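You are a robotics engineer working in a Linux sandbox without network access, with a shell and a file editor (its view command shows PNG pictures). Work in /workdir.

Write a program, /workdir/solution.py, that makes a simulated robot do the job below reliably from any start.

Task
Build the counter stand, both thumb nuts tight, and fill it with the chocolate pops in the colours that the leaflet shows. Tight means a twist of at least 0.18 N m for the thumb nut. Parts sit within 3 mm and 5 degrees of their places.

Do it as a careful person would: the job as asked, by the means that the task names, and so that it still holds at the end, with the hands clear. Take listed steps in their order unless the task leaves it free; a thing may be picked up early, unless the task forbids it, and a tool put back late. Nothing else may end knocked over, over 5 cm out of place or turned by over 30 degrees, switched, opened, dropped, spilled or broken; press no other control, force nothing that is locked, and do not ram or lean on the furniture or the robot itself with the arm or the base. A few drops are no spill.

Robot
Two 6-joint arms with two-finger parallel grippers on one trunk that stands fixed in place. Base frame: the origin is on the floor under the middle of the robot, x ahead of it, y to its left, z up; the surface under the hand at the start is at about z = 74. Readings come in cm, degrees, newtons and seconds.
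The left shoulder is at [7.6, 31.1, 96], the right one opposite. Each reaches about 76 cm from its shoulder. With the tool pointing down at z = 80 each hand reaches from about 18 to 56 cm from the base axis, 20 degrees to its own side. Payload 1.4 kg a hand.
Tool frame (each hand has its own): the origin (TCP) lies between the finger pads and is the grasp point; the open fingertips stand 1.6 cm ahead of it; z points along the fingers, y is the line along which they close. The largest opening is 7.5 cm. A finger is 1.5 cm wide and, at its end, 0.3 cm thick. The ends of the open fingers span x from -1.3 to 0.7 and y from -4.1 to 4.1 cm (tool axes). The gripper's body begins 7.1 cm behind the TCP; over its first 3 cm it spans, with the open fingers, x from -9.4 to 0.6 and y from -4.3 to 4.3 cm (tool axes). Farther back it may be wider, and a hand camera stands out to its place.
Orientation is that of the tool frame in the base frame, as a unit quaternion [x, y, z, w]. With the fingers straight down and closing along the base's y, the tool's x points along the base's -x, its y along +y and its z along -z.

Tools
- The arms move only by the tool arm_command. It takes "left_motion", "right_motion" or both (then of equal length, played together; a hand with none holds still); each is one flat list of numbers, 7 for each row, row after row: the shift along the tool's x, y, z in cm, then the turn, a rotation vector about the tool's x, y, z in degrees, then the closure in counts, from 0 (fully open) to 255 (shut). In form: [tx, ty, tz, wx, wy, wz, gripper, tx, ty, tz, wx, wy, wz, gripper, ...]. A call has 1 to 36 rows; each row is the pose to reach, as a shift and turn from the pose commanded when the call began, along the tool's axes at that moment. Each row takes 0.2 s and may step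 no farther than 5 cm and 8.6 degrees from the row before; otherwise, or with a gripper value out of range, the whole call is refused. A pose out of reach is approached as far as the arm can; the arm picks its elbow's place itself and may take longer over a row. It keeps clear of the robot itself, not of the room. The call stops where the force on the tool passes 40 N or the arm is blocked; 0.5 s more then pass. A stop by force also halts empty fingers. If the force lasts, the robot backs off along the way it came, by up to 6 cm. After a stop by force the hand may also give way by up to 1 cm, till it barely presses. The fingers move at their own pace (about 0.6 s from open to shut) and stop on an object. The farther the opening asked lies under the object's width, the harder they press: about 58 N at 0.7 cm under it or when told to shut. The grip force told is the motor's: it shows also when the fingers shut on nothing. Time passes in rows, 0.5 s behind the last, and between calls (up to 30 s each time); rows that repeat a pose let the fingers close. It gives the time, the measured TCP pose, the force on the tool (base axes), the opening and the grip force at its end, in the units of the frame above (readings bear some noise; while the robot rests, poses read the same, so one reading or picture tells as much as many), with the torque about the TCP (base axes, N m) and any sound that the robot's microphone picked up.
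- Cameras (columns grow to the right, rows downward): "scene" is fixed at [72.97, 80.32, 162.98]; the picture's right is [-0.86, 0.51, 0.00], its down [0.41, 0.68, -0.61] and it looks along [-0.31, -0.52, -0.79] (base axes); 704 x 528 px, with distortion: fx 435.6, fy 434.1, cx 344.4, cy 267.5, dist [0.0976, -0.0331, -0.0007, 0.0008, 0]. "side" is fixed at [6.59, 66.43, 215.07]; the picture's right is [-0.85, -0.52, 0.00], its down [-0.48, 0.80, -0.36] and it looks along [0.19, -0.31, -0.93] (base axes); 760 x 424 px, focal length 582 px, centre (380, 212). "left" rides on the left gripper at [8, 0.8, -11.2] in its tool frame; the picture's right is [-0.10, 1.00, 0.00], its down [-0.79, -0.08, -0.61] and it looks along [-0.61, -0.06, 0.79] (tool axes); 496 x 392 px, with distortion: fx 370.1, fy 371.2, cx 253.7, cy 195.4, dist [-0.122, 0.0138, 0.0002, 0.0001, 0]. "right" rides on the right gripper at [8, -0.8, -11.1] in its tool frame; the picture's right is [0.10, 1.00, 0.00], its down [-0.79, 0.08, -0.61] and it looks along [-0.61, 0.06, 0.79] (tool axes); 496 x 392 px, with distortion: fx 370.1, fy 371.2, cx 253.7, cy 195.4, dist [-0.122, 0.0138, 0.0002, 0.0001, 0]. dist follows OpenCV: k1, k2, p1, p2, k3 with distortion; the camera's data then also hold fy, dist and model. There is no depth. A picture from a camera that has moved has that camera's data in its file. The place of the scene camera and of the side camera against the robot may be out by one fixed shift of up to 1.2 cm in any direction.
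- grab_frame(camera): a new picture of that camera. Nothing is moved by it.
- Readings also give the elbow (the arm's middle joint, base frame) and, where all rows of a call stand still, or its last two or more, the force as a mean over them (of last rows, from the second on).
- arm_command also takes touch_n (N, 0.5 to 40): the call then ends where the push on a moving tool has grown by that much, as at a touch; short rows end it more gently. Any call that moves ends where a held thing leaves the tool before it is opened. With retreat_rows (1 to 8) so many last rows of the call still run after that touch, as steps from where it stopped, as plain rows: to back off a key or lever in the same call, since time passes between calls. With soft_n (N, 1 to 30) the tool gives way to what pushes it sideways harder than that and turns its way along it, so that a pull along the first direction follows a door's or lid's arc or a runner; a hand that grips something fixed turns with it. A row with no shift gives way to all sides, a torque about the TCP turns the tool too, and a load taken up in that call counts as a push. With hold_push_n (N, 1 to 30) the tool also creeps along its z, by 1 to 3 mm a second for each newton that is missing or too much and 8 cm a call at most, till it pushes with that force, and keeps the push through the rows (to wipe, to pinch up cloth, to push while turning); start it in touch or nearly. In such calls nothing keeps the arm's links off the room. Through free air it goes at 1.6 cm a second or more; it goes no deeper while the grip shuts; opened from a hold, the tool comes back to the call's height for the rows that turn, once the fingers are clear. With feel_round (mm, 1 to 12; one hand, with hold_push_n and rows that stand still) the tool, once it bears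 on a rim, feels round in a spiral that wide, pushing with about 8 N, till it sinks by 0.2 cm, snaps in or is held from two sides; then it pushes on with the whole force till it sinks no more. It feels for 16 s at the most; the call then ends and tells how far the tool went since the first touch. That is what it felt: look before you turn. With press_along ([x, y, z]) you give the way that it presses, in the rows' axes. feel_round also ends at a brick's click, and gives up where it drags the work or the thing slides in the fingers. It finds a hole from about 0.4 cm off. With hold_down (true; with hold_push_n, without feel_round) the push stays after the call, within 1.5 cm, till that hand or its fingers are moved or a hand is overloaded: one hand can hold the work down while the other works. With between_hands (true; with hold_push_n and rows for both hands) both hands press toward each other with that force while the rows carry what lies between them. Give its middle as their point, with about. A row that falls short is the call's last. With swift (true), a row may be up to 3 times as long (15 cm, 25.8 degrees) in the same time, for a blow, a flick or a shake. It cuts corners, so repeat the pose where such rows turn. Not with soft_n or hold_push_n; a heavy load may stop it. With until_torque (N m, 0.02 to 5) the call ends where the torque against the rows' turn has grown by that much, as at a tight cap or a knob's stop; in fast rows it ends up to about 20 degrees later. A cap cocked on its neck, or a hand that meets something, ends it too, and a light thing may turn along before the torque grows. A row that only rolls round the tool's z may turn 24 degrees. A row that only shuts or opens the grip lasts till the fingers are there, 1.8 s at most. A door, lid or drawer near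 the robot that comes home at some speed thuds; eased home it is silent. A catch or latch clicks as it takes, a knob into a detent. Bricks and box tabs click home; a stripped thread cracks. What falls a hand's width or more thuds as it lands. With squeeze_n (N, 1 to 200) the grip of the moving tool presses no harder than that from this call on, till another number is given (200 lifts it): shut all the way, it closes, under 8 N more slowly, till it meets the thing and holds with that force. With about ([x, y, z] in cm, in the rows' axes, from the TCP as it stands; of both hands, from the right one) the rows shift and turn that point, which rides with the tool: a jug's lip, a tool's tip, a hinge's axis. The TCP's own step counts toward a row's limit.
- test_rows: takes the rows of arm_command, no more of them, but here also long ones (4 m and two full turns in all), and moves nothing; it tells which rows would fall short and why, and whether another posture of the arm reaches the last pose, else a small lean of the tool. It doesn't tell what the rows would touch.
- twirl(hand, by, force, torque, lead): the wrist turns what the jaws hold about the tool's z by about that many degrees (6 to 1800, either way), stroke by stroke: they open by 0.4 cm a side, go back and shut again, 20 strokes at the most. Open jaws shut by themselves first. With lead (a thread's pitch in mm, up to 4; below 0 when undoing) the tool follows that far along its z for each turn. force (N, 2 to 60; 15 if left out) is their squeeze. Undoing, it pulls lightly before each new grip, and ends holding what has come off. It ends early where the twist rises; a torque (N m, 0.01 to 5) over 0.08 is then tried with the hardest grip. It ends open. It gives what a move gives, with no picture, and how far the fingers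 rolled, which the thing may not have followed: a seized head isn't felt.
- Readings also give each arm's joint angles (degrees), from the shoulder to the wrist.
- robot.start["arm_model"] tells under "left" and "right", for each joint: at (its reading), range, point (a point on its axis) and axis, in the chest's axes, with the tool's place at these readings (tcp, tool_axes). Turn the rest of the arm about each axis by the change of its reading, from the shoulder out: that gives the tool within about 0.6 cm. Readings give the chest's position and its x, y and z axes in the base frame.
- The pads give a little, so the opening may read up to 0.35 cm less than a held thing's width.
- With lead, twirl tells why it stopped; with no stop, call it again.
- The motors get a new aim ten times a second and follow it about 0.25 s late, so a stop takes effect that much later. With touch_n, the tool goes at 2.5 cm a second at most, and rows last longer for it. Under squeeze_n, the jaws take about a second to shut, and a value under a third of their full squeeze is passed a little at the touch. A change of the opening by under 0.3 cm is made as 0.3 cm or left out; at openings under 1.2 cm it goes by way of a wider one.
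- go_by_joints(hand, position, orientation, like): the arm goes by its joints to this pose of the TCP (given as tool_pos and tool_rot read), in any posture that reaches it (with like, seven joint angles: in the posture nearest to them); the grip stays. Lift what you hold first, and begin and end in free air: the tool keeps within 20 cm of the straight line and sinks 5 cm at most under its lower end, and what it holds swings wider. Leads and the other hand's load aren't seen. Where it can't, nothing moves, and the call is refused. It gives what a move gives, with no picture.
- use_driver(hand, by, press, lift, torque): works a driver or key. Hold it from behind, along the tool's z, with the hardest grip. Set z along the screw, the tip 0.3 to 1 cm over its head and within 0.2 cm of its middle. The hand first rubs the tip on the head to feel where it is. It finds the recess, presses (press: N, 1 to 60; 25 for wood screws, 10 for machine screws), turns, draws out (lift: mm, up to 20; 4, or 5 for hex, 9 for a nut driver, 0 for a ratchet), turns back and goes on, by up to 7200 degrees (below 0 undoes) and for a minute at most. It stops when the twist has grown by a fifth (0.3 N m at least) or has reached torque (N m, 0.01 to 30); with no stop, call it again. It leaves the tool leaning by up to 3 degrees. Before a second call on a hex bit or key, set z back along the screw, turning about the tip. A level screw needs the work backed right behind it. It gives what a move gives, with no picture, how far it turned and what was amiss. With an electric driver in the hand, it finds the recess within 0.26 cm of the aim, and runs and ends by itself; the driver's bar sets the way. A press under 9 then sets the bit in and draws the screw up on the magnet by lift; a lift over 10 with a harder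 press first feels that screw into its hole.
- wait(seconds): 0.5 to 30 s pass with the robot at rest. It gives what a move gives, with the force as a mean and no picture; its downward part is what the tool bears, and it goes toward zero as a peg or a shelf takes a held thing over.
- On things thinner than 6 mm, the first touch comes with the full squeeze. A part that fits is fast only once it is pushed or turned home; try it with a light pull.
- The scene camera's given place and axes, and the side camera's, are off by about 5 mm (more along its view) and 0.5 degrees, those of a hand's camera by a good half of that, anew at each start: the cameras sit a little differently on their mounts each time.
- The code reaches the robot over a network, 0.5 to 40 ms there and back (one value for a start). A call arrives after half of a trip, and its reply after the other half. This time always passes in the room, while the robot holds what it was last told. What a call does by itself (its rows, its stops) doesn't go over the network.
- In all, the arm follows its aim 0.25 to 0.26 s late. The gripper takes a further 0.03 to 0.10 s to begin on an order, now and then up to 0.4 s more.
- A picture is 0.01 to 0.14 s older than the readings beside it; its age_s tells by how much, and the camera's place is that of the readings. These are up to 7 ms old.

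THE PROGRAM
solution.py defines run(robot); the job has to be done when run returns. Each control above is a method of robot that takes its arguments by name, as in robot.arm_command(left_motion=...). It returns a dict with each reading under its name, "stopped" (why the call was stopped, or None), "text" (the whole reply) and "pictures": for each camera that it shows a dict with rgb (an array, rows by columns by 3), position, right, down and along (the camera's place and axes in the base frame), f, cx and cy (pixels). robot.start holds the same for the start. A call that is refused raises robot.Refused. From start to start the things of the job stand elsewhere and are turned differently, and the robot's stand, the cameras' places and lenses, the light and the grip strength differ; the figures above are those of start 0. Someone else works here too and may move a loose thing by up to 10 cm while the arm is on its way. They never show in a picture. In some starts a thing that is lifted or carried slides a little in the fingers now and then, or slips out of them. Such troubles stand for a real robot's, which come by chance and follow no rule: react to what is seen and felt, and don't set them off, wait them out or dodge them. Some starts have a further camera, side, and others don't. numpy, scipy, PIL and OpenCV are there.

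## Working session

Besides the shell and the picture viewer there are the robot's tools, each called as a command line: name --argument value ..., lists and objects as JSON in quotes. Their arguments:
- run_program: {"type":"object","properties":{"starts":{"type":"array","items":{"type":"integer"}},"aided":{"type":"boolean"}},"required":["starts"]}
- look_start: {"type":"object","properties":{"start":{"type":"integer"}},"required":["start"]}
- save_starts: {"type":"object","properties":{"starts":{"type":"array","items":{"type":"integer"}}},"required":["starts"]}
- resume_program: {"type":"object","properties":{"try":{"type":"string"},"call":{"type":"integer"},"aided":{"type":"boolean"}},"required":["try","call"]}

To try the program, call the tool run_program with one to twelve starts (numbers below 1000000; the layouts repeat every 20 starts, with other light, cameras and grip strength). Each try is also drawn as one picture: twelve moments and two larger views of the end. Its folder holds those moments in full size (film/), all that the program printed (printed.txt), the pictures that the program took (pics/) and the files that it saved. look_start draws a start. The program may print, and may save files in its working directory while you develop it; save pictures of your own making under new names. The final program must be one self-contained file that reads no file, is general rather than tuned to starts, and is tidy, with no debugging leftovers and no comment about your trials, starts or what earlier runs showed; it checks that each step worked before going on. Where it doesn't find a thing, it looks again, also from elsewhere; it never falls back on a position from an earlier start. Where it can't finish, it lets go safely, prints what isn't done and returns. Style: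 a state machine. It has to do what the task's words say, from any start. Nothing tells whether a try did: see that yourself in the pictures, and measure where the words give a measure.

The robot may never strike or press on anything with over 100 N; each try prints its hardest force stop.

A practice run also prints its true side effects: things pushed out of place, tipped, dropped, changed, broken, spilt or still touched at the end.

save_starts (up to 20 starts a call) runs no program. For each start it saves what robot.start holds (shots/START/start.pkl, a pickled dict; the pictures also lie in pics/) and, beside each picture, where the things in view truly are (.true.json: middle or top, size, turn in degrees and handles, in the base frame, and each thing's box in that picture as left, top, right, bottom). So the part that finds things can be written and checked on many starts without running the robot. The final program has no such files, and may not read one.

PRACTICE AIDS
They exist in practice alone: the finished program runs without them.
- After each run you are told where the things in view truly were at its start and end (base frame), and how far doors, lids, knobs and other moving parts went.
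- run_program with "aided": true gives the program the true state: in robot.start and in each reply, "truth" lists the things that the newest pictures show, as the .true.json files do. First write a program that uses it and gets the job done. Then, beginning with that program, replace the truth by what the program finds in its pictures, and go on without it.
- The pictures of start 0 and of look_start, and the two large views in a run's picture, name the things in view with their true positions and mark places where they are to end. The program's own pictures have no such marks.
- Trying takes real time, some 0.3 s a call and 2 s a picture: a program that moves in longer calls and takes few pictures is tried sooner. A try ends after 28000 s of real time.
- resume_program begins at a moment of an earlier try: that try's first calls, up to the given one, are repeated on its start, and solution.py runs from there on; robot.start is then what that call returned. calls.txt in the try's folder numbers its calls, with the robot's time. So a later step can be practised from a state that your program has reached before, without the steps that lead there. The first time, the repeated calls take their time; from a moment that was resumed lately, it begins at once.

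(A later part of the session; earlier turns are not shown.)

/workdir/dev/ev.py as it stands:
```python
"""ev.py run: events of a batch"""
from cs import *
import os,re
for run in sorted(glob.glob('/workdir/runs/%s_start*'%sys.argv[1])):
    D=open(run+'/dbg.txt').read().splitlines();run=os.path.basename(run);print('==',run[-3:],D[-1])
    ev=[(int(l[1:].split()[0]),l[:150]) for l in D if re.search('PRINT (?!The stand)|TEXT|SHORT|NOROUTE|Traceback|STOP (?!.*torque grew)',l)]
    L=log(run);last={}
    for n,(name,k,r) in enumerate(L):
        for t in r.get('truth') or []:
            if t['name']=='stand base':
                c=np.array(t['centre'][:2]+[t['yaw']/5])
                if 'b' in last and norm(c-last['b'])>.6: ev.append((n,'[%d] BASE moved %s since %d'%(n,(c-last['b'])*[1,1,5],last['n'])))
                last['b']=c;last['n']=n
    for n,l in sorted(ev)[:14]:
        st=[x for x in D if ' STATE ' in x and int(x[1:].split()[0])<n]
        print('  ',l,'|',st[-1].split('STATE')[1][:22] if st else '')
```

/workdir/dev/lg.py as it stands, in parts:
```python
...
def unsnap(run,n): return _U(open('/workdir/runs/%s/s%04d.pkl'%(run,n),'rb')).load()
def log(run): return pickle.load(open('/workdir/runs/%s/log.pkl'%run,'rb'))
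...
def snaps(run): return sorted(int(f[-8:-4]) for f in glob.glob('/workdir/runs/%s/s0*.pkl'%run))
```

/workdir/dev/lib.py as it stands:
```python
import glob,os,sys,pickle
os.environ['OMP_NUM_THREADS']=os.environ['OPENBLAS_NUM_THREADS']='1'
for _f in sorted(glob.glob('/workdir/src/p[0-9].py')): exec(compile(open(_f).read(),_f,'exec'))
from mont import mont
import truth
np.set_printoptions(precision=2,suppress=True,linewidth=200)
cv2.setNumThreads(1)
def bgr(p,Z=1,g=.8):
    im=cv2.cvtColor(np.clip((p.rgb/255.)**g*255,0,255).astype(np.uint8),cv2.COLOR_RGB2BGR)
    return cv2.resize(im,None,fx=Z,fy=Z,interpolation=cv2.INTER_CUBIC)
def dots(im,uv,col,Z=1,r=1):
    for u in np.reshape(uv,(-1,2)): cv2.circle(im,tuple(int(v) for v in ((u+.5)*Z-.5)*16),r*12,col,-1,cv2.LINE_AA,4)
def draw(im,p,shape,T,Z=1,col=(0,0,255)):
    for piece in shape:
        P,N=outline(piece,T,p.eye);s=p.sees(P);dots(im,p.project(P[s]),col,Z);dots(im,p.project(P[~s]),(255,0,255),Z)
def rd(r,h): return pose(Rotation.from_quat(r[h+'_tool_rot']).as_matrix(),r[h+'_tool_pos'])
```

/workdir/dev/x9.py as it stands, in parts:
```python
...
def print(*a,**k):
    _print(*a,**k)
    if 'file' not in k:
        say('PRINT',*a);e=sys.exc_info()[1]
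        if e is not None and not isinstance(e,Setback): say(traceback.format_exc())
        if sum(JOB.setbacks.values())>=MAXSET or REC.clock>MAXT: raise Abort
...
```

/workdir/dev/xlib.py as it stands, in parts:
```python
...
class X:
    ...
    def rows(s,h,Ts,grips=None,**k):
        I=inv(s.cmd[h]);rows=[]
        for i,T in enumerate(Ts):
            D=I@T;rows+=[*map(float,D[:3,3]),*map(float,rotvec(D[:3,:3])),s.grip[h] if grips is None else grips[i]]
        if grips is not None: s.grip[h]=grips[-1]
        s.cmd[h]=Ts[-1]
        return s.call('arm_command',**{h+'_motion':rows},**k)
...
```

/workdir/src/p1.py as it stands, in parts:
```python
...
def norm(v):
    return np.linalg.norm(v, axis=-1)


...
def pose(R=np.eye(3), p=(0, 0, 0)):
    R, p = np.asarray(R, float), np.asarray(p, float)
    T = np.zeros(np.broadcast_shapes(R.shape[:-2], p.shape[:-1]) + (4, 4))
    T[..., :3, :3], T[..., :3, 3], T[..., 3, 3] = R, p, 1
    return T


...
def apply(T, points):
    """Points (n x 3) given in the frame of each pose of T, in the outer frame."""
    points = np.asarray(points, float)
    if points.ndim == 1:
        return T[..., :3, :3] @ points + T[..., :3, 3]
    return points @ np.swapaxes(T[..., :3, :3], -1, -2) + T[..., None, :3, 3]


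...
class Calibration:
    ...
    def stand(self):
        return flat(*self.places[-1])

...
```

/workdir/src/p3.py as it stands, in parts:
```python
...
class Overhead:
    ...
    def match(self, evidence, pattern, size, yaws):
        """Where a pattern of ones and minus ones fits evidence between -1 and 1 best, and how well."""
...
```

View /workdir/v/a.png

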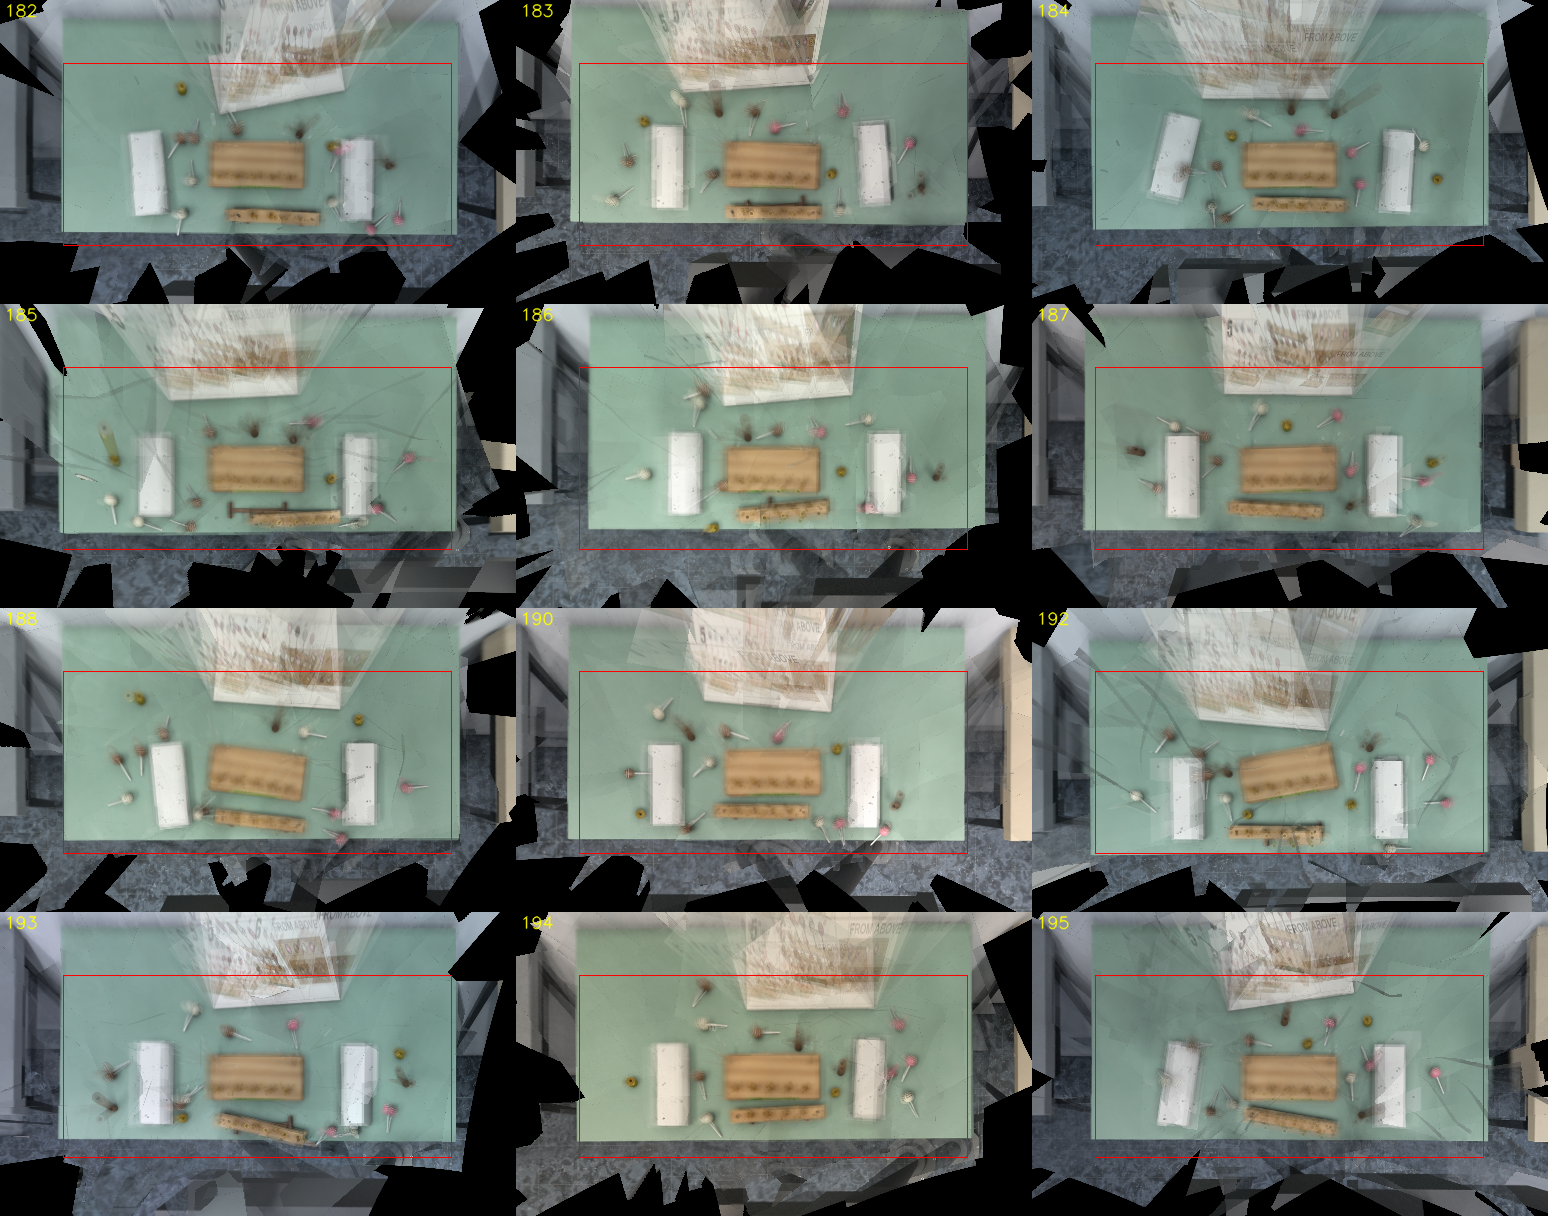

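```bash
cd /workdir/dev; cat dbg.py | sed -n 1,200p; cat x9.py; python ev.py 025 | cut -c1-200
```

```text
# ---- development harness
import pickle,time,traceback
np.set_printoptions(precision=2,suppress=True,linewidth=220)
cv2.setNumThreads(1)
class Abort(BaseException): pass
MAXCALLS=2600
class Recorder:
    def __init__(s,robot):
        s._r=robot;s.start=robot.start;s.Refused=robot.Refused;s.log=[('start',{},robot.start)];s.n=0;s.mark=0;s.truth={};s.clock=robot.start.get('clock',0);s.take(robot.start)
    def take(s,r):
        s.clock=r.get('clock',s.clock)
        if r.get('truth'): s.last_truth=r['truth']
    def __getattr__(s,name):
        f=getattr(s._r,name)
        def call(**k):
            if s.n>MAXCALLS or s.n>getattr(s,'mark',0)+330: raise Abort
            r=f(**k);s.n+=1;s.take(r);d=dict(r)
            if d.get('pictures'): d['pictures']={c:{**p,'rgb':cv2.imencode('.png',p['rgb'])[1]} for c,p in d['pictures'].items()}
            s.log.append((name,k,d))
            if r.get('stopped'): say('STOP',r['stopped'])
            if 'out of reach' in r.get('text',''): say('SHORT',[l[-120:] for l in r['text'].splitlines() if 'out of reach' in l])
            if any(w in r.get('text','').lower() for w in('sound','hear','thud','click','crack')): say('TEXT',[l for l in r['text'].splitlines() if any(w in l.lower() for w in('sound','hear','thud','click','crack'))])
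            return r
        return call
REC=None
def say(*a):
    with open('dbg.txt','a') as f: print('[%d %.0fs]'%(REC.n,REC.clock),*[('%.2f'%x if isinstance(x,float) else x) for x in a],file=f)
def overlay(p,items,name,centre=None,Z=2):
    im=cv2.cvtColor(np.clip((p.rgb/255.)**.8*255,0,255).astype(np.uint8),cv2.COLOR_RGB2BGR);im=cv2.resize(im,None,fx=Z,fy=Z,interpolation=cv2.INTER_CUBIC)
    for shape,T,col in items:
        for piece in shape:
            P,N=outline(piece,T,p.eye)
            for u in p.project(P[p.sees(P)]): cv2.circle(im,tuple(int(v) for v in((u+.5)*Z-.5)*16),18,col,-1,cv2.LINE_AA,4)
    cv2.imwrite('d%04d_%s.jpg'%(REC.n,name),im,[1,92])
def harness(robot,body):
    global REC
    REC=Recorder(robot);t=time.process_time()
    try: body(REC)
    except Abort: say('ABORT')
    except Exception: say(traceback.format_exc());print(traceback.format_exc()[-700:])
    finally:
        say('END cpu',time.process_time()-t,'MB',__import__('resource').getrusage(0).ru_maxrss//1024);pickle.dump(CASES,open('cases.pkl','wb'));pickle.dump(REC.log,open('log.pkl','wb'))
import io
class _P(pickle.Pickler):
    def persistent_id(s,o):
        if isinstance(o,type) and o.__name__ in globals() and globals()[o.__name__] is o and o.__name__ not in('Rotation',): return o.__name__
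        if o is Calibration.Sight: return 'Sight'
        if isinstance(o,Recorder): return 'REC'
        if isinstance(o,Picture): return 'PIC'
class _U(pickle.Unpickler):
    def persistent_load(s,n): return REC if n=='REC' else None if n=='PIC' else Calibration.Sight if n=='Sight' else globals()[n]
def snap(o,rig):
    r=rig.reply;rig.reply={k:v for k,v in r.items() if k!='pictures'};_P(open('s%04d.pkl'%REC.n,'wb')).dump(o);rig.reply=r
def unsnap(run,n):
    REC.n=n;return _U(open('/workdir/runs/%s/s%04d.pkl'%(run,n),'rb')).load()
def tell(name,near=None,stand=None):
    """true centre of a thing in the true stand frame"""
    T=[t for r in REC.log[-3:] for t in r[2].get('truth') or []][::-1];b=[t for t in T if t['name']=='stand base']
    if not b: return None
    S=flat(*b[0]['centre'][:2],b[0]['yaw']+90);C=[(apply(inv(S),np.array(t['centre'],float)),t['tilt'],t['yaw']) for t in T if name in t['name']]
    return min(C,key=lambda c:norm(c[0]-near)) if C else None
def wrap(cls,name,after=None,before=None):
    f=getattr(cls,name) if cls else globals()[name]
    def g(*a,**k):
        m=before and before(*a,**k);r=f(*a,**k);after and after(r,m,*a,**k);return r
    setattr(cls,name,g) if cls else globals().__setitem__(name,g)
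wrap(None,'fit_camera',lambda r,C,p,shape,T,reach:say(' cam',p.hand,'reach %d'%reach,r[2].sum(),len(r[2]),twist_to(C,p.camera)),lambda p,*a:p.camera)
def _refit(r,m,P,kind,T,*a):
    say(' refit',kind,twist_to(T,r[0]),float(r[1]))
    for p in P: overlay(p,[(SHAPES[kind],r[0],(0,0,255))]+([(BASE_SHAPE,p.camera@inv(p.on_stand),(255,255,0))] if p.on_stand is not None else []),p.hand)
wrap(None,'refit',_refit)
def _slide(r,m,g,h,T,*a,**k): say('  slide',h,'aim-now',twist_to(g.tool(h),g.aimed(h)),'at',g.tool(h)[:3,3],'F',np.array(g.reply[h+'_wrist_force']).round(0))
wrap(Rig,'slide',_slide)
wrap(Rig,'set_gap',lambda r,m,g,h,*a,**k:say('  gap',h,a,r,g.reply[h+'_gripper_force']))
CASES=[]
def _numbered(r,m,g,h): r.n=len(REC.log)-1
wrap(Rig,'picture',_numbered)
def _case(r,m,P,kind,T,doubt,reach):
    f=sys._getframe(1);names=[]
    while f and len(names)<12: names.append(f.f_code.co_name);f=f.f_back
    names=[n for n in names if n!='g']
    CASES.append(dict(n=len(REC.log)-1,who=names[:3],kind=kind,T=T,doubt=doubt,reach=reach,result=r,stand=JOB.scene.stand,tool={h:JOB.rig.tool(h) for h in HANDS},solids=[tuple(s) for s in JOB.scene.solids()],
        pics=[dict(n=p.n,hand=p.hand,q=p.q,gap=p.gap,camera=p.camera,doubt=p.doubt,blockers=p.blockers,on_stand=p.on_stand,tones=list(p.lens.table_tones)) for p in P]))
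    if len(CASES)%10==0: pickle.dump(CASES,open('cases.pkl','wb'))
import sys
wrap(None,'refit',_case)
wrap(Job,'run',None,lambda j,s:globals().__setitem__('JOB',j))
def _state(name):
    def before(j):
        REC.mark=REC.n
        if REC.clock>MAXT: raise Abort
        say('STATE',name,j.slot and (j.slot.kind,j.slot.x,float(j.slot.y)));snap(j,j.rig)
        if name=='drag': say('PLAN drag',j.thing.kind,j.thing.point,j.plan.shift,'tilt %.0f'%angle_between(j.plan.first[:3,2],-EZ))
        if name=='pick': say('PLAN',j.thing.kind,j.thing.point,j.plan.hand,float(j.plan.merit),'relay' if j.resting else '','w',j.plan.width,'tilt %.0f'%angle_between((j.thing.pose@inv(j.plan.grip))[:3,2],-EZ),'%.0f'%angle_between((j.plan.target@inv(j.plan.grip))[:3,2],-EZ))
    def after(r,m,j):
        if name=='survey': say('STOCK',[(t.kind,t.point.round(1).tolist(),round(float(t.merit),2)) for t in j.scene.loose],len(j.scene.spots),[t.kind for t in j.awkward],''.join(s.kind[0] for s in j.slots))
    wrap(Job,name,after,before);getattr(Job,name).__name__=name
for _n in 'survey drag pick set_down put put_aside screw recover check finish'.split(): _state(_n)
wrap(Job,'seen_at',lambda r,m,j,slot,seat,P:say('SEEN',slot.kind,r[0].point-seat[:3,3],'tilt %.1f'%angle_between(r[0].pose[:3,2],EZ),float(r[0].merit),bool(r[1]),'TRUE',tell(slot.kind,r[0].point-2.95*EZ*(slot.kind in FLAVOURS))))
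def _route(r,m,g,h,goal,solids):
    if r is None: say('NOROUTE',h,g.q(h),goal,g.room(h,np.array([g.q(h),goal]),solids));_P(open('route%04d.pkl'%REC.n,'wb')).dump((h,goal,solids,{k:v for k,v in g.reply.items() if k!='pictures'},g.load,g.calibration))
wrap(Rig,'route',_route)
def _true(H):
    T=inv(H.scene.stand)@H.rig.tool(H.hold.hand)@H.hold.grip;c=apply(T,-2.95*EZ*(H.hold.kind in FLAVOURS));return c,'%.1f'%angle_between(T[:3,2],EZ),'TRUE',tell(H.hold.kind,c)
wrap(Hands,'measure',lambda r,m,H,P:say(' MEAS',*_true(H)))
wrap(Hands,'lower',lambda r,m,H,goal,mouth,*a:say('LOWER',H.hold.kind,float(r),'mouth',float(mouth),twist_to(H.rig.tool(H.hold.hand),goal),*_true(H)))
wrap(Hands,'station_watcher',lambda r,m,H,o:say(' WATCH',bool(crosswise(H.rig.calibration.camera(OTHER[H.hold.hand],H.rig.q(OTHER[H.hold.hand]))[:3,3],o,H.held_pose()[:3,3]).min()>.5)))
wrap(Hands,'in_socket',lambda r,m,H,s:say('INSOCK',bool(r)))
wrap(Hands,'rub',lambda r,m,H,g:say('RUB',r,*_true(H)))
wrap(Hands,'nut_height',lambda r,m,H,h,slot:say(' NUT',float(r),tell('nut',np.array(slot[1:4]))))
wrap(Hands,'wind',lambda r,m,H,h,first,c,span,p,i:say(' WIND',r,h,span,'tilt %.0f'%angle_between(first[:3,2],-EZ)))
wrap(Rig,'trace',lambda r,m,g,h,P,*a,**k:'until_torque' in k and say('  turn',twist_to(g.tool(h),P[-1]),'F',np.array(g.reply[h+'_wrist_force']).round(0),'Mz',g.twist(h),'gap',g.gap(h),g.reply[h+'_gripper_force']))
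_print=print
def print(*a,**k):
    _print(*a,**k)
    if 'file' not in k:
        say('PRINT',*a);e=sys.exc_info()[1]
        if e is not None and not isinstance(e,Setback): say(traceback.format_exc())
        if sum(JOB.setbacks.values())>=MAXSET or REC.clock>MAXT: raise Abort
MAXSET=9;MAXT=3000
RESUME=None
MODE='all'
def body(robot):
    if RESUME: j=unsnap(*RESUME[:2]);j.rig.reply=robot.start;j.run(getattr(j,RESUME[2]))
    else:
        j=Job(robot)
        if MODE=='pops':
            f=Job.survey
            def survey(j):
                r=f(j);j.slots=[s for s in j.slots if s.x<0];return r
            Job.survey=survey
        j.run(j.start)
def run(robot): harness(robot,body)
== 182 [1281 2030s] END cpu 158.56 MB 368
   [340 500s] NOROUTE left [  3.73  64.01 -45.37  77.1  -27.55 -86.7 ] [  7.49  68.65 -34.03   7.03  18.52 -15.12] [1.51 0.5 ] |  pick ('nut', 4.2, 12.
   [341 506s] NOROUTE left [  3.73  63.76 -44.97  76.77 -27.56 -86.74] [  7.49  68.65 -34.03   7.03  18.52 -15.12] [1.53 0.5 ] |  pick ('nut', 4.2, 12.
   [560 888s] PRINT pick: stopped in row 6 (right hand): the held thing left the tool |  pick ('nut', 4.2, -12
   [560 888s] STOP stopped in row 6 (right hand): the held thing left the tool; the commanded pose is now the measured one |  pick ('nut', 4.2, -12
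== 183 [1223 2062s] END cpu 210.23 MB 335
   [681 1178s] PRINT put: stopped in row 12 (right hand): the held thing left the tool |  put ('white', 4.2, -2
   [681 1178s] STOP stopped in row 12 (right hand): the held thing left the tool; the commanded pose is now the measured one |  put ('white', 4.2, -2
   [681 1178s] TEXT ['heard: thud'] |  put ('white', 4.2, -2
   [1055 1770s] PRINT set_down: stopped in row 21 (left hand): the held thing left the tool |  set_down ('white', -4
   [1055 1770s] STOP stopped in row 21 (left hand): the held thing left the tool; the commanded pose is now the measured one |  set_down ('white', -4
   [1055 1770s] TEXT ['heard: thud'] |  set_down ('white', -4
== 184 [1133 1819s] END cpu 105.22 MB 389
   [14 16s] NOROUTE left [-74.24 -46.24  72.24  26.82  48.85 105.74] [-77.33  30.75   6.65  66.34  56.55  86.59] [3.14 1.56] | 
   [15 21s] NOROUTE left [-74.25 -46.35  72.31  26.8   48.82 105.87] [-77.33  30.75   6.65  66.34  56.55  86.59] [3.11 3.17] | 
== 185 [1085 1812s] END cpu 132.24 MB 330
   [32 54s] SHORT ['ch, approached as far as the arm can: row 28 (row 28: the arm would meet the other arm; short by 1.1 cm and 2.0 degrees)'] | 
== 186 [1025 1694s] END cpu 122.32 MB 374
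== 187 [1001 1674s] END cpu 104.63 MB 340
   [576 991s] SHORT ['ch, approached as far as the arm can: row 30 (row 30: the arm would meet the other arm; short by 1.1 cm and 0.0 degrees)'] |  put ('ruby', 4.2, -8.
== 188 [1776 3000s] END cpu 441.91 MB 559
   [947 1579s] PRINT put: stopped in row 11 (left hand): the held thing left the tool |  put ('milk', 4.2, 2.7
   [947 1579s] STOP stopped in row 11 (left hand): the held thing left the tool; the commanded pose is now the measured one |  put ('milk', 4.2, 2.7
   [947 1579s] TEXT ['heard: thud'] |  put ('milk', 4.2, 2.7
   [1196 2013s] TEXT ['heard: thud, thud, thud'] |  set_down ('milk', -4.
   [1201 2021s] PRINT set_down: the milk is not where it was |  set_down ('milk', -4.
   [1359 2266s] PRINT choose: no milk was found |  put ('ruby', -4.2, 0.
   [1423 2376s] PRINT choose: no milk was found |  survey ('milk', -4.2,
   [1488 2518s] PRINT pick: the milk is not where it was |  pick ('milk', -4.2, 1
   [1558 2622s] PRINT choose: no milk was found |  survey ('milk', -4.2,
   [1606 2704s] PRINT choose: no milk was found |  survey ('milk', -4.2,
   [1657 2783s] PRINT choose: no milk was found |  survey ('milk', -4.2,
   [1723 2913s] PRINT choose: no milk was found |  survey ('milk', -4.2,
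   [1776 3000s] PRINT choose: no milk was found |  survey ('milk', -4.2,
== 190 [1170 1874s] END cpu 140.47 MB 364
   [33 54s] NOROUTE right [  76.01    4.16   49.21   -0.44  -49.3  -106.19] [  72.25   34.15  -22.65   61.68  -43.13 -106.12] [2.55 1.68] | 
   [34 59s] NOROUTE right [  76.03    4.16   49.21   -0.42  -49.32 -106.17] [  72.25   34.15  -22.65   61.68  -43.13 -106.12] [2.55 1.68] | 
   [212 323s] PRINT pick: stopped in row 6 (left hand): the held thing left the tool |  pick ('shelf', 4.2, 0
   [212 323s] STOP stopped in row 6 (left hand): the held thing left the tool; the commanded pose is now the measured one |  pick ('shelf', 4.2, 0
   [1007 1634s] NOROUTE right [ 67.3  -20.3   49.84  31.27 -36.28  43.48] [ -3.45  39.76 -20.86  76.84  45.25 -96.76] [-0.37  4.  ] |  put ('white', -4.2, -
== 192 [1078 1758s] END cpu 121.92 MB 349
   [441 716s] PRINT screw: the fingers did not close on the nut |  screw ('nut', 4.2, -1
== 193 [1286 2238s] END cpu 277.33 MB 496
   [661 1166s] NOROUTE right [ 66.08  26.89   9.1    4.01 -20.45  86.12] [ 30.56  23.71   9.31  13.36  41.26 -69.68] [2.11 4.  ] |  put ('white', 4.2, -2
   [816 1380s] NOROUTE right [ 75.01  70.76 -44.4   48.31 -44.75 -97.32] [-55. -25.  15.  65.   0.   0.] [0.8 4. ] |  pick ('milk', -4.2, 1
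   [823 1395s] PRINT pick: the milk is not where it was |  pick ('milk', -4.2, 1
   [824 1397s] SHORT ['roached as far as the arm can: row 7 (row 7: joint 4 at its end (1 is at the shoulder); short by 0.5 cm and 0.0 degrees)'] |  recover ('milk', -4.2
   [934 1592s] PRINT pick: the fingers were held up on their way to the milk |  pick ('milk', -4.2, -
   [1124 1940s] PRINT pick: the fingers did not close on the ruby |  pick ('ruby', -4.2, 0
== 194 [1353 2251s] END cpu 222.00 MB 361
   [507 836s] PRINT pick: the nut is not where it was |  pick ('nut', 4.2, -12
   [853 1448s] PRINT pick: stopped in row 5 (left hand): the held thing left the tool |  pick ('ruby', 4.2, 8.
   [853 1448s] STOP stopped in row 5 (left hand): the held thing left the tool; the commanded pose is now the measured one |  pick ('ruby', 4.2, 8.
   [1135 1897s] PRINT pick: stopped in row 6 (left hand): the held thing left the tool |  pick ('milk', -4.2, 1
   [1135 1897s] STOP stopped in row 6 (left hand): the held thing left the tool; the commanded pose is now the measured one |  pick ('milk', -4.2, 1
== 195 [982 1580s] END cpu 97.79 MB 395
   [868 1391s] NOROUTE right [ 68.95  58.19 -21.51  48.58 -39.03 -97.35] [  55.34   31.52   -3.78   42.04   -4.23 -104.88] [-6.37  2.26] |  put ('ruby', -4.2, 0.
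   [869 1396s] NOROUTE right [ 68.98  58.05 -21.22  48.22 -39.11 -97.52] [  55.34   31.52   -3.78   42.04   -4.23 -104.88] [-6.37  2.26] |  put ('ruby', -4.2, 0.
   [869 1396s] NOROUTE right [ 68.98  58.05 -21.22  48.22 -39.11 -97.52] [  64.88   23.12   19.68   18.37  -23.71 -108.39] [-6.37  1.99] |  put ('ruby', -4.2, 0.
   [869 1396s] NOROUTE right [ 68.98  58.05 -21.22  48.22 -39.11 -97.52] [  64.88   23.12   19.68   18.37  -23.71 -108.39] [-6.37  1.99] |  put ('ruby', -4.2, 0.
   [869 1396s] NOROUTE right [ 68.98  58.05 -21.22  48.22 -39.11 -97.52] [ 55.3   22.63  -2.32  47.8   -8.46 -65.53] [-6.37  1.64] |  put ('ruby', -4.2, 0.
   [869 1396s] NOROUTE right [ 68.98  58.05 -21.22  48.22 -39.11 -97.52] [ 55.3   22.63  -2.32  47.8   -8.46 -65.53] [-6.37  1.64] |  put ('ruby', -4.2, 0.
   [869 1396s] NOROUTE right [ 68.98  58.05 -21.22  48.22 -39.11 -97.52] [ 56.92  48.49 -49.48  83.16 -12.4  -65.59] [-6.37  4.  ] |  put ('ruby', -4.2, 0.
   [869 1396s] NOROUTE right [ 68.98  58.05 -21.22  48.22 -39.11 -97.52] [ 56.92  48.49 -49.48  83.16 -12.4  -65.59] [-6.37  4.  ] |  put ('ruby', -4.2, 0.
   [869 1396s] NOROUTE right [ 68.98  58.05 -21.22  48.22 -39.11 -97.52] [ 68.87  54.23 -48.11  78.75 -30.47 -58.29] [-6.37  4.  ] |  put ('ruby', -4.2, 0.
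   [869 1396s] NOROUTE right [ 68.98  58.05 -21.22  48.22 -39.11 -97.52] [ 68.87  54.23 -48.11  78.75 -30.47 -58.29] [-6.37  4.  ] |  put ('ruby', -4.2, 0.
   [869 1396s] PRINT put: no place to look from |  put ('ruby', -4.2, 0.
```

```bash
cd /workdir; cat src/p4*.py
```

```text
# ---------------------------------------------------------------------------- room and clearance

# A box or, if round, a cylinder about z, with half sizes and grown by a radius.
Solid = namedtuple('Solid', 'pose half radius round')
FAR = 4.0


class Unknown(Solid):
    """Room that things not yet found may take."""


def block(T, half_x, half_y, low, high):
    return Solid(T @ pose(p=[0, 0, (low + high) / 2]), np.array([half_x, half_y, (high - low) / 2]), 0, False)


def post(T, x, y, radius, low, high):
    return Solid(T @ pose(p=[x, y, (low + high) / 2]), np.array([radius, radius, (high - low) / 2]), 0, True)


def globe(centre, radius):
    return Solid(pose(p=centre), np.zeros(3), radius, False)


def solids_of(kind, T):
    if kind in FLAVOURS:
        return [globe(T[:3, 3], BALL + 0.05), post(T, 0, 0, STICK_RADIUS, -STICK, 0)]
    if kind in ROUND:
        radius, half = ROUND[kind]
        return [post(T, 0, 0, radius, -half, half)]
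    if kind == 'shelf':
        return [block(T, 2, 14.8, -0.5, 0.5)] + [post(T, 0, y, 0.7, 0, 0.5 + SOCKET) for y in SHELF_ROW]
    if kind == 'base':
        return ([block(T, 7, 15, 0, BASE_TOP)] + [post(T, -ROW_X, y, 0.7, 0, BASE_TOP + SOCKET) for y in BASE_ROW]
                + [post(T, ROW_X, y, 0.4, 0, ROD_TOP) for y in (ROD_Y, -ROD_Y)])
    if kind == 'leaflet':
        return [block(T @ PAGE @ pose(p=10 * EX), 10, 21.2, -1, 30)]
    if kind == 'rest':
        return [block(T, 0.6, 9.6, 0, 1.2)] + [block(T @ pose(p=y * EY), 2.5, 0.6, 0, 1.2) for y in (9, -9)]
    return [block(T, 4.8, 12.5, 0, 2.6)]


def spheres_of(kind):
    """Spheres that cover a thing while it is carried, in its own frame."""
    if kind == 'shelf':
        return np.vstack([grid([-1.1, 1.1], np.linspace(-14, 14, 19), [0], [1.1]), vec(0, SHELF_ROW, 1.5, 1.1)])
    if kind in FLAVOURS:
        return np.vstack([[0, 0, 0, BALL], vec(0, 0, np.linspace(-2, 0.3 - STICK, 6), 0.4)])
    return vec(0, 0, [-1.6, 0, 1.6], 1.45) if kind == 'pillar' else vec(0, 0, [0], 1.55)


class Thing:
    """Something on the table, and how well it was made out. A pop is whole if its stick was seen."""

    def __init__(self, kind, T, merit=1.0):
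        self.kind, self.pose, self.merit, self.whole = kind, T, merit, True

    @property
    def point(self):
        return self.pose[:3, 3]

    @property
    def solids(self):
        return solids_of(self.kind, self.pose)

    def level(self):
        """Takes a small thing to lie right on the table, if it was seen about there."""
        height = ROUND[self.kind][int(abs(self.pose[2, 2]) > 0.5)] if self.kind in ROUND else BALL
        if self.kind != 'shelf' and abs(TABLE + height - self.point[2]) < 0.6:
            self.pose = shifted(self.pose, (TABLE + height - self.point[2]) * EZ)


def clearance(spheres, solids, floor=TABLE):
    """The least distance, up to FAR, of each set of spheres (..., n, 4) from the solids and the table."""
    rows = spheres.reshape(-1, 4)
    least = np.minimum(rows[:, 2] - rows[:, 3] - floor, FAR)
    low, high = rows[:, :3].T - rows[:, 3] - FAR, rows[:, :3].T + rows[:, 3] + FAR
    lowest, highest = low.min(1, initial=np.inf), high.max(1, initial=-np.inf)
    for solid in solids:
        centre, extent = solid.pose[:3, 3], np.abs(solid.pose[:3, :3]) @ solid.half + solid.radius
        if (centre + extent < lowest).any() or (centre - extent > highest).any():
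            continue
        near = np.flatnonzero(low[2] < centre[2] + extent[2])
        for axis in (1, 0):
            near = near[(low[axis, near] < centre[axis] + extent[axis]) & (high[axis, near] > centre[axis] - extent[axis])]
        local = np.abs((rows[near, :3] - centre) @ solid.pose[:3, :3])
        out = vec(norm(local[:, :2]), local[:, 2]) - solid.half[1:] if solid.round else local - solid.half
        distance = norm(np.maximum(out, 0)) + np.minimum(out.max(1), 0) - solid.radius - rows[near, 3]
        least[near] = np.minimum(least[near], distance)
    return least.reshape(spheres.shape[:-1]).min(-1)


def distance(point, solids):
    return clearance(np.append(point, 0)[None], solids, 0)


def in_sight(eyes, points, solids, spare=0.2):
    """Which eyes (n x 3) have a free line to which points (m x 3)."""
    steps = np.array([0.8, 1.3, 1.9, 2.6, 3.4, 4.3, 5.3, 6.4, 7.6, 9, 10.5, 12, 14, 16, 18, 20, 23, 26])
    lines = eyes[:, None] - points
    probes = points[:, None] + unit(lines)[:, :, None] * np.minimum(steps, norm(lines)[..., None])[..., None]
    return clearance(np.concatenate([probes, np.full(probes.shape[:-1] + (1,), spare)], -1), solids, 0) > 0


def place_spheres(T, spheres):
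    centres = apply(T, spheres[:, :3])
    return np.concatenate([centres, np.broadcast_to(spheres[:, 3:], centres.shape[:-1] + (1,))], -1)


def finger_spheres(gap):
    rows = [(1.44, 0.16, -0.5, 0.52, 3), (0.8, 0.21, -0.95, 0.5, 3), (0, 0.27, -1.5, 0.45, 4),
            (-1, 0.35, -2.2, 0.4, 4), (-2.2, 0.52, -2.9, 0.2, 4), (-3.6, 0.8, -4.6, -0.1, 4), (-5.9, 1.2, -9.2, -0.4, 6)]
    return np.vstack([vec(np.linspace(back, front, count), side * (gap / 2 + radius), z, radius)
                      for z, radius, back, front, count in rows for side in (1, -1)])


PALM_SPHERES = np.vstack([
    grid(np.linspace(-8.3, -0.5, 4), np.linspace(-3.3, 3.3, 4), [-8.2], [1.4]),
    vec(-4.4, 0, [-11, -14, -17], 3.2), [[-8, 0, -10, 2.2]], vec([0.5, 2.2, 3.9, 5.6], 0, -12, 0.9)])

# The slab under the shoulders, with the distance that the arms keep from it; the mast; the head.
ROBOT_BODY = [block(flat(-2, 0), 17, 42.6, 6, 12)._replace(radius=2.3), post(flat(-8, 0), 0, 0, 5, 0, 75),
              block(flat(-2, 0), 14, 14, 55, 80)]


def hand_spheres(hand, gap):
    camera = np.append(apply(camera_mount(hand), [0, 0, -1]), 1.8)
    return np.vstack([finger_spheres(gap), PALM_SPHERES, camera])


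def link_spheres(hand, q):
    """Spheres over the upper arm (the first four), the forearm and the wrist."""
    frames = joint_frames(hand, q)
    return np.concatenate([
        place_spheres(frames[1], vec(0, 0, [0, 8, 16, 24], 4.8)),
        place_spheres(frames[2], vec([3, 9, 15, 20, 24.5], 0, 6, 4.2)),
        place_spheres(frames[3], vec([4, 7.4, 7.4], 0, [3, 4.5, 0], [3.5, 3.8, 3.5]))], -2)


# ------------------------------------------------------------------------------ driving the arms

OPEN, SHUT, NO_LOAD = 7.5, 0.4, np.zeros((0, 4))
PARKED = {hand: np.array([55.0 * SIDE[hand], -25, 15, 65, 0, 0]) for hand in HANDS}


def closure(gap):
    """The gripper count that leaves this opening."""
    return int(np.clip(round(253 - gap / 0.0301), 0, 255)) if 0 < gap < OPEN else 255 * (gap <= 0)


def straight(A, B, step=0.5):
    """Poses on the straight way from A to B, both included."""
    twist = twist_to(A, B)
    count = int(max(norm(twist[3:]), norm(twist[:3]) / 3) / step) + 2
    return twisted(A, np.linspace(0, 1, count)[:, None] * twist)


def joint_line(stops, step=2.5):
    parts = [np.linspace(a, b, int(np.abs(b - a).max() / step) + 2)[1:] for a, b in zip(stops, stops[1:])]
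    return np.vstack([stops[0]] + parts)


def effort(a, b):
    """About how many seconds it takes from one posture to another."""
    return norm((b - a) * [1.3, 1.2, 1.2, 0.8, 1, 1]) / 45


class Rig:
    """The two arms and their cameras, spoken to in true poses."""

    def __init__(self, robot):
        self.robot, self.reply, self.calibration = robot, robot.start, Calibration()
        self.aim = {hand: self.read_pose(hand) for hand in HANDS}
        self.grip = {hand: closure(self.gap(hand) + 0.1) for hand in HANDS}
        self.load = {hand: NO_LOAD for hand in HANDS}
        self.lenses, self.rested = {}, True

    def read_pose(self, hand):
        return pose(Rotation.from_quat(self.reply[hand + '_tool_rot']).as_matrix(), self.reply[hand + '_tool_pos'])

    def q(self, hand):
        return inverse(hand, self.read_pose(hand))[0]

    def tool(self, hand):
        return self.calibration.tool(hand, self.q(hand))

    def eye(self, hand):
        return self.calibration.camera(hand, self.q(hand))[:3, 3]

    def posture(self, hand, T):
        return self.calibration.joints(hand, T)[0]

    def gap(self, hand):
        return self.reply[hand + '_finger_gap']

    def grip_force(self, hand):
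        return self.reply[hand + '_gripper_force']

    def twist(self, hand):
        """The torque on the tool about the upright."""
        return self.reply[hand + '_moment'][2]

    def spheres(self, hand, q=None, gap=None, load=None):
        """Spheres over an arm and what it holds; by default as it stands now."""
        q = self.q(hand) if q is None else q
        own = [hand_spheres(hand, self.gap(hand) if gap is None else gap), self.load[hand] if load is None else load]
        return np.concatenate([link_spheres(hand, q), place_spheres(self.calibration.tool(hand, q), np.vstack(own))], -2)

    def arm_solids(self, hand, spare=1.5):
        """An arm as an obstacle to the other one."""
        coarse = np.vstack([vec([0, -1.5, -2, -7, -2, -7], [0, 0, 3, 3, -3, -3], [0, -3, -7, -7, -7, -7], 3.5),
                            [[-4.4, 0, -13, 4], [8.5, 0, -12, 2], [3.5, 0, -12, 2]], self.load[hand]])
        spheres = np.vstack([link_spheres(hand, self.q(hand)), place_spheres(self.tool(hand), coarse)])
        return [globe(s[:3], s[3] + spare) for s in spheres]

    def room(self, hand, q, solids, gap=None, load=None):
        """The clearance of postures from the solids, the robot's body and the own upper arm."""
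        if np.size(q) > 9000:
            return np.concatenate([self.room(hand, part, solids, gap, load) for part in np.array_split(q, np.size(q) // 4000)])
        spheres = self.spheres(hand, q, gap, load)
        own = norm(spheres[..., :3, None, :3] - spheres[..., None, 12:, :3]) - 5.5 - spheres[..., None, 12:, 3]
        return np.minimum(clearance(spheres[..., 2:, :], solids + ROBOT_BODY), own.min((-1, -2)))

    def send(self, hand, poses, **options):
        """Plays poses, as the arm reads them, one in each row. Tells whether all were played or a torque ended them."""
        for first in range(0, len(poses), 36):
            batch = poses[first:first + 36]
            steps = inv(self.aim[hand]) @ batch
            rows = np.column_stack([steps[:, :3, 3], rotvec(steps[:, :3, :3]), np.full(len(batch), self.grip[hand])])
            self.reply = self.robot.arm_command(**{hand + '_motion': rows.ravel().tolist()}, **options)
            self.aim[hand], self.rested = batch[-1], False
            if self.reply['stopped']:
                self.resync(hand)
                if 'torque' in self.reply['stopped']:
                    return False
                raise Setback(self.reply['stopped'].split(';')[0])
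        return True

    def follow(self, hand, path, pace=1.0, **options):
        """Moves through a dense path of postures at a share of the top speed, easing in and out."""
        poses = np.concatenate([self.aim[hand][None], forward(hand, path)])
        twists = twist_to(poses[:-1], poses[1:])
        swings = np.abs(np.diff(inverse(hand, poses)[0][:, :4], axis=0)).max(1)
        spans = np.max([norm(twists[:, 3:]) / 4.6, norm(twists[:, :3]) / 8, swings / 7], 0) + 1e-9
        marks = np.append(0, np.cumsum(spans))
        speed = np.ones(1)
        while len(speed) < 2 or speed.sum() * pace < marks[-1]:
            rows = np.arange(len(speed) + 1)
            speed = np.minimum(1, 0.3 * (1 + np.minimum(rows, rows[::-1])))
        wanted = np.cumsum(speed) / speed.sum() * marks[-1]
        at = np.minimum(np.searchsorted(marks, wanted) - 1, len(spans) - 1)
        return self.send(hand, twisted(poses[at], twists[at] * ((wanted - marks[at]) / spans[at])[:, None]), **options)

    def resync(self, hand):
        """In free air, takes the arm's aim to be where the arm is."""
        self.aim[hand] = self.read_pose(hand)

    def aimed(self, hand):
        """The true pose that the arm is aiming at."""
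        return self.calibration.tool(hand, inverse(hand, self.aim[hand])[0])

    def trace(self, hand, poses, pace=0.4, **options):
        return self.follow(hand, self.calibration.joints(hand, poses)[0], pace, **options)

    def slide(self, hand, T, pace=0.4, **options):
        """Moves the aim in a straight line to the true pose T."""
        return self.trace(hand, straight(self.aimed(hand), T)[1:], pace, **options)

    def settle(self, hand, T, points, tolerance, tries=8):
        """In free air, nudges the arm until the given points of the tool lie as they do at T."""
        for attempt in range(tries + 1):
            now = self.tool(hand)
            miss = norm((apply(now, points) - apply(T, points)) * [1, 1, 0.4]).max()
            if miss < tolerance or attempt == tries:
                return miss
            self.resync(hand)
            self.slide(hand, twisted(now, twist_to(now, T) * (1 if attempt == 0 else 0.7)), 0.3)

    def set_gap(self, hand, gap, squeeze=200):
        self.grip[hand] = closure(gap)
        self.send(hand, self.aim[hand][None], squeeze_n=squeeze)
        return self.gap(hand)

    def route(self, hand, goal, solids):
        """A dense free path of postures from the present one to the goal, short and roomy; or None."""
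        start = self.q(hand)
        groups = [[solid for solid in solids if isinstance(solid, Unknown) == unknown] for unknown in (False, True)]
        groups = [(group, self.room(hand, np.array([start, goal]), group)) for group in groups if group]

        def raised(q):
            T = self.calibration.tool(hand, q)
            inward = unit((shoulder(hand) - T[:3, 3]) * [1, 1, 0])
            shifts = np.array([up * EZ + back * inward for up in (4, 9, 16) for back in (0, 4, 10)])
            options, margin = self.calibration.joints(hand, shifted(T, shifts))
            return [[]] + [[option] for option in options[margin > 0]]

        middles = RNG.uniform([-25, -35, -35, 0, -30, -30], [25, 25, 35, 85, 30, 30], (12, 6))
        middles[:, [0, 5]] += (start + goal)[[0, 5]] / 2
        middles = [[]] + [[q] for q in np.clip(middles, JOINT_LOW + 3, JOINT_HIGH - 3)]
        routes = [[start] + a + m + b + [goal] for a in raised(start) for m in middles for b in raised(goal)]
        lengths = [sum(effort(a, b) + 0.2 for a, b in zip(stops, stops[1:])) for stops in routes]
        tips, known = self.calibration.tool(hand, np.array([start, goal]))[:, :3, 3], {}

        def spare(a, b):
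            """The least clearance on a leg, apart from what is owed to the tightness of the ends."""
            key = a.tobytes() + b.tobytes()
            if key not in known:
                path = joint_line([a, b], 1.8)
                away = norm(self.calibration.tool(hand, path)[:, None, :3, 3] - tips)
                rooms = [(self.room(hand, path, group), (ends - 0.15 + 0.2 * away).min(1)) for group, ends in groups]
                known[key] = min(room[room < owed].min(initial=FAR) for room, owed in rooms)
            return known[key]

        best, cheapest = None, np.inf
        for length, stops in sorted(zip(lengths, routes), key=lambda pair: pair[0]):
            least = FAR
            for a, b in zip(stops, stops[1:]):
                if least > 0.7 and length + (FAR - least) ** 2 < cheapest:
                    least = min(least, spare(a, b))
            if least > 0.7 and length + (FAR - least) ** 2 < cheapest:
                best, cheapest = joint_line(stops), length + (FAR - least) ** 2
        return best

    def reach(self, hand, goal, solids, pace=1.0, apart=2.0):
        """Goes to a posture through free air, if there is a way; the other arm makes room if it is not so far apart."""
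        other = OTHER[hand]

        def way(least):
            free = clearance(self.spheres(hand, goal), self.arm_solids(other, least), 0) > 0
            return self.route(hand, goal, solids + self.arm_solids(other)) if free else None

        path = way(apart)
        if path is None:
            if not len(self.load[other]) and effort(self.q(other), PARKED[other]) > 0.2:
                self.go_along(other, self.route(other, PARKED[other], solids + self.arm_solids(hand)))
            path = way(2.0)
        return self.go_along(hand, path, pace)

    def travel(self, hand, goal, solids, pace=1.0):
        """Goes to a posture with room to work, if need be by way of the parked one."""
        if not self.reach(hand, goal, solids, pace, 7):
            if not all(self.reach(hand, q, solids, pace, 7) for q in (PARKED[hand], goal)):
                raise Setback('no free way for the %s arm' % hand)

    def park(self, hand, solids):
        if effort(self.q(hand), PARKED[hand]) > 0.2:
            self.travel(hand, PARKED[hand], solids)

    def go_along(self, hand, path, pace=1.0):
        if path is None:
            return False
        self.resync(hand)
        return self.follow(hand, path[1:], pace)

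    def rest(self):
        """Lets the arms come to rest, if they have just moved."""
        if not self.rested:
            self.reply, self.rested = self.robot.wait(seconds=0.5), True

    def picture(self, hand):
        self.rest()
        data = self.robot.grab_frame(camera=hand)['pictures'][hand]
        lens = self.lenses.setdefault(hand, Lens(data))
        lens.learn_table(data['rgb'])
        q, model = self.q(hand), self.calibration
        picture = Picture(data['rgb'], lens, hand, q, self.gap(hand), model.camera(hand, q), model.camera_doubt(hand, q))
        arm = self.spheres(OTHER[hand], load=NO_LOAD)
        local = apply(inv(picture.camera), arm[:, :3])
        picture.blockers = arm[(np.abs(local[:, :2]) < [0.9, 0.72] * local[:, 2:] + 1.5 * arm[:, 3:] + 1).all(1)]
        return picture

    def viewpoints(self, hand, target, near, far, lowest=25, count=3000):
        """Random postures in which the camera has the target in the free top of its picture."""
        rise = np.arcsin(RNG.uniform(np.sin(np.radians(lowest)), 1, count))
        back = heading(RNG.uniform(0, 360, count)) * np.cos(rise)[:, None] + EZ * np.sin(rise)[:, None]
        cameras = along(target + back * RNG.uniform(near, far, (count, 1)), -back, RNG.normal(size=(count, 3)))
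        cameras = cameras @ pose(rot(vec(RNG.uniform(-17, -11, count), RNG.uniform(-10, 10, count), 0)))
        q, margin = self.calibration.joints(hand, cameras @ inv(self.calibration.lens(hand)))
        easy = (margin > 4) & (np.abs(q[:, 0]) < 78)
        return q[easy], cameras[easy]
```

```bash
cd /workdir/dev; cat > tmp.py <<'E'
from lg import *
import re
from scipy.spatial import ConvexHull
tot=np.zeros(5)
for run in sorted(glob.glob('/workdir/runs/02[345]_start*')):
    run=os.path.basename(run)
    if not os.path.exists('/workdir/runs/%s/log.pkl'%run): continue
    L=log(run);s=snaps(run)
    try: j=unsnap(run,s[2])
    except Exception as e: print(run,e);continue
    sp=j.scene.spots
    if not len(sp): continue
    near=np.percentile([sp[np.abs(sp[:,1]-y)<.7][:,0].min() for y in np.unique(sp[:,1])],25)-2.8
    y0=j.scene.stand[1,3]
    # carrying: gripper force>2 and gap between .3 and 5 and closure 255
    n=np.zeros(5);out=[]
    for i in range(1,len(L)):
        name,k,r=L[i]
        if name!='arm_command': continue
        h='left' if 'left_motion' in k else 'right';rows=np.reshape(k[h+'_motion'],(-1,7))
        if rows[0,6]!=255 or len(rows)<2 or 'until_torque' in k: continue
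        m=i-1
        while h+'_tool_pos' not in L[m][2]: m-=1
        p=L[m][2]
        if p[h+'_finger_gap']<0.15: continue
        T=pose(Rotation.from_quat(p[h+'_tool_rot']).as_matrix(),p[h+'_tool_pos'])
        P=apply(T,rows[:,:3])
        d=np.minimum(P[:,0]-near,64-np.abs(P[:,1]-y0))
        n+=[len(P),(d<0).sum(),(d<4).sum(),(P[:,2]>90).sum(),(P[:,2]>100).sum()]
        if r.get('stopped') and 'left the tool' in r['stopped']:
            row=int(re.search(r'row (\d+)',r['stopped']).group(1));out.append('   slip call %d row %d/%d gap %.1f at %s edge %.0f start z %.0f'%(i,row,len(rows),p[h+'_finger_gap'],P[row-1].round(0),d[row-1],T[2,3]))
    print(run,'edge %.0f'%near,n);tot+=n
    for o in out: print(o)
print(tot,tot/tot[0])
E
python tmp.py
```

```text
024_start160 edge 22 [1220.    0.   20.  458.  115.]
024_start161 edge 29 [1144.    0.   35.  360.   88.]
024_start162 edge 30 [1306.   16.   39.  329.   73.]
024_start163 edge 23 [1705.    7.   12.  416.  108.]
024_start166 edge 28 [1230.    0.   41.  470.  101.]
   slip call 680 row 6/6 gap 2.9 at [60. 28. 80.] edge 33 start z 77
   slip call 1146 row 7/29 gap 2.9 at [35. 67. 85.] edge 8 start z 80
024_start169 edge 33 [1228.    0.    9.  428.   82.]
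024_start171 edge 19 [1212.    0.    1.  401.   48.]
024_start172 edge 20 [1746.    0.    0.  485.  100.]
024_start176 edge 17 [1286.    0.   36.  495.  178.]
024_start177 edge 29 [1843.    0.   32.  350.   87.]
024_start178 edge 24 [1344.    0.    0.  330.   79.]
024_start179 edge 25 [1138.    0.   21.  326.   80.]
025_start182 edge 30 [1327.    0.   16.  370.   85.]
   slip call 560 row 6/6 gap 2.8 at [57. -4. 80.] edge 28 start z 76
025_start183 edge 23 [1593.    0.    9.  555.  116.]
   slip call 681 row 12/36 gap 3.0 at [35. 14. 87.] edge 12 start z 81
   slip call 1055 row 21/35 gap 2.9 at [58. 42. 92.] edge 35 start z 79
025_start184 edge 23 [1686.    0.   10.  373.   75.]
025_start185 edge 25 [1369.    6.   48.  410.  100.]
025_start186 edge 28 [1244.    3.   17.  523.  174.]
025_start187 edge 25 [1325.    0.   12.  470.  154.]
025_start188 edge 28 [1326.    0.   88.  419.   80.]
   slip call 947 row 11/36 gap 2.9 at [60. 42. 94.] edge 31 start z 78
025_start190 edge 29 [1267.    0.   15.  368.  101.]
   slip call 212 row 6/6 gap 3.9 at [38. 11. 80.] edge 9 start z 77
025_start192 edge 20 [1245.    0.    0.  440.  106.]
025_start193 edge 24 [1341.    0.   32.  422.  115.]
025_start194 edge 28 [1680.    1.   39.  516.  174.]
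   slip call 853 row 5/5 gap 2.9 at [ 32. -29.  81.] edge 4 start z 78
   slip call 1135 row 6/6 gap 2.9 at [31. -1. 80.] edge 3 start z 77
025_start195 edge 24 [1096.    0.    0.  434.   95.]
[32901.    33.   532. 10148.  2514.] [1.   0.   0.02 0.31 0.08]
```

```bash
cd /workdir/dev; cat > tmp.py <<'E'
from lg import *
import re
rows=[]
for run in sorted(glob.glob('/workdir/runs/02[45]_start*')):
    run=os.path.basename(run)
    s=snaps(run);j=unsnap(run,s[2]);sp=j.scene.spots
    near=np.percentile([sp[np.abs(sp[:,1]-y)<.7][:,0].min() for y in np.unique(sp[:,1])],25)-2.8;y0=j.scene.stand[1,3]
    txt=open('/workdir/runs/%s/dbg.txt'%run).read().splitlines()
    st=[(int(re.match(r'\[(\d+)',l).group(1)),l.split()[3],i) for i,l in enumerate(txt) if ' STATE ' in l]+[(9999,'',len(txt))]
    for (n,name,i),(n2,_,i2) in zip(st,st[1:]):
        if name=='set_down':
            j=unsnap(run,n)
            if j.resting is None: continue
            P=j.resting.pose[:3,3]
            r=[l for l in txt[i:i2] if ' refit ' in l]
            if not r: continue
            v=np.array(re.findall(r'-?\d+\.\d*',r[-1].split('refit')[1]),float)
            rows.append((P[0]-near,64-abs(P[1]-y0),norm(v[3:5]),v[2],v[6]))
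a=np.array(rows);print(len(a));print('near',np.sort(a[:,0]).round(0)[:30]);print('side',np.sort(a[:,1]).round(0)[:30]);print('moved',np.sort(a[:,2]).round(1)[-15:])
E
python tmp.py
```

```text
41
near [ 2.  3.  4.  4.  5.  5.  5.  6.  8.  8.  9.  9.  9.  9.  9. 10. 10. 10. 10. 11. 11. 12. 13. 13. 14. 15. 16. 16. 18. 19.]
side [ 1.  3.  4.  4.  7.  7.  8.  8.  9. 10. 10. 12. 14. 15. 15. 15. 15. 16. 17. 17. 19. 19. 20. 20. 20. 21. 21. 21. 30. 37.]
moved [0.5 0.5 0.6 0.6 0.6 0.6 0.6 0.6 0.7 0.8 0.8 0.9 0.9 1.1 1.6]
```

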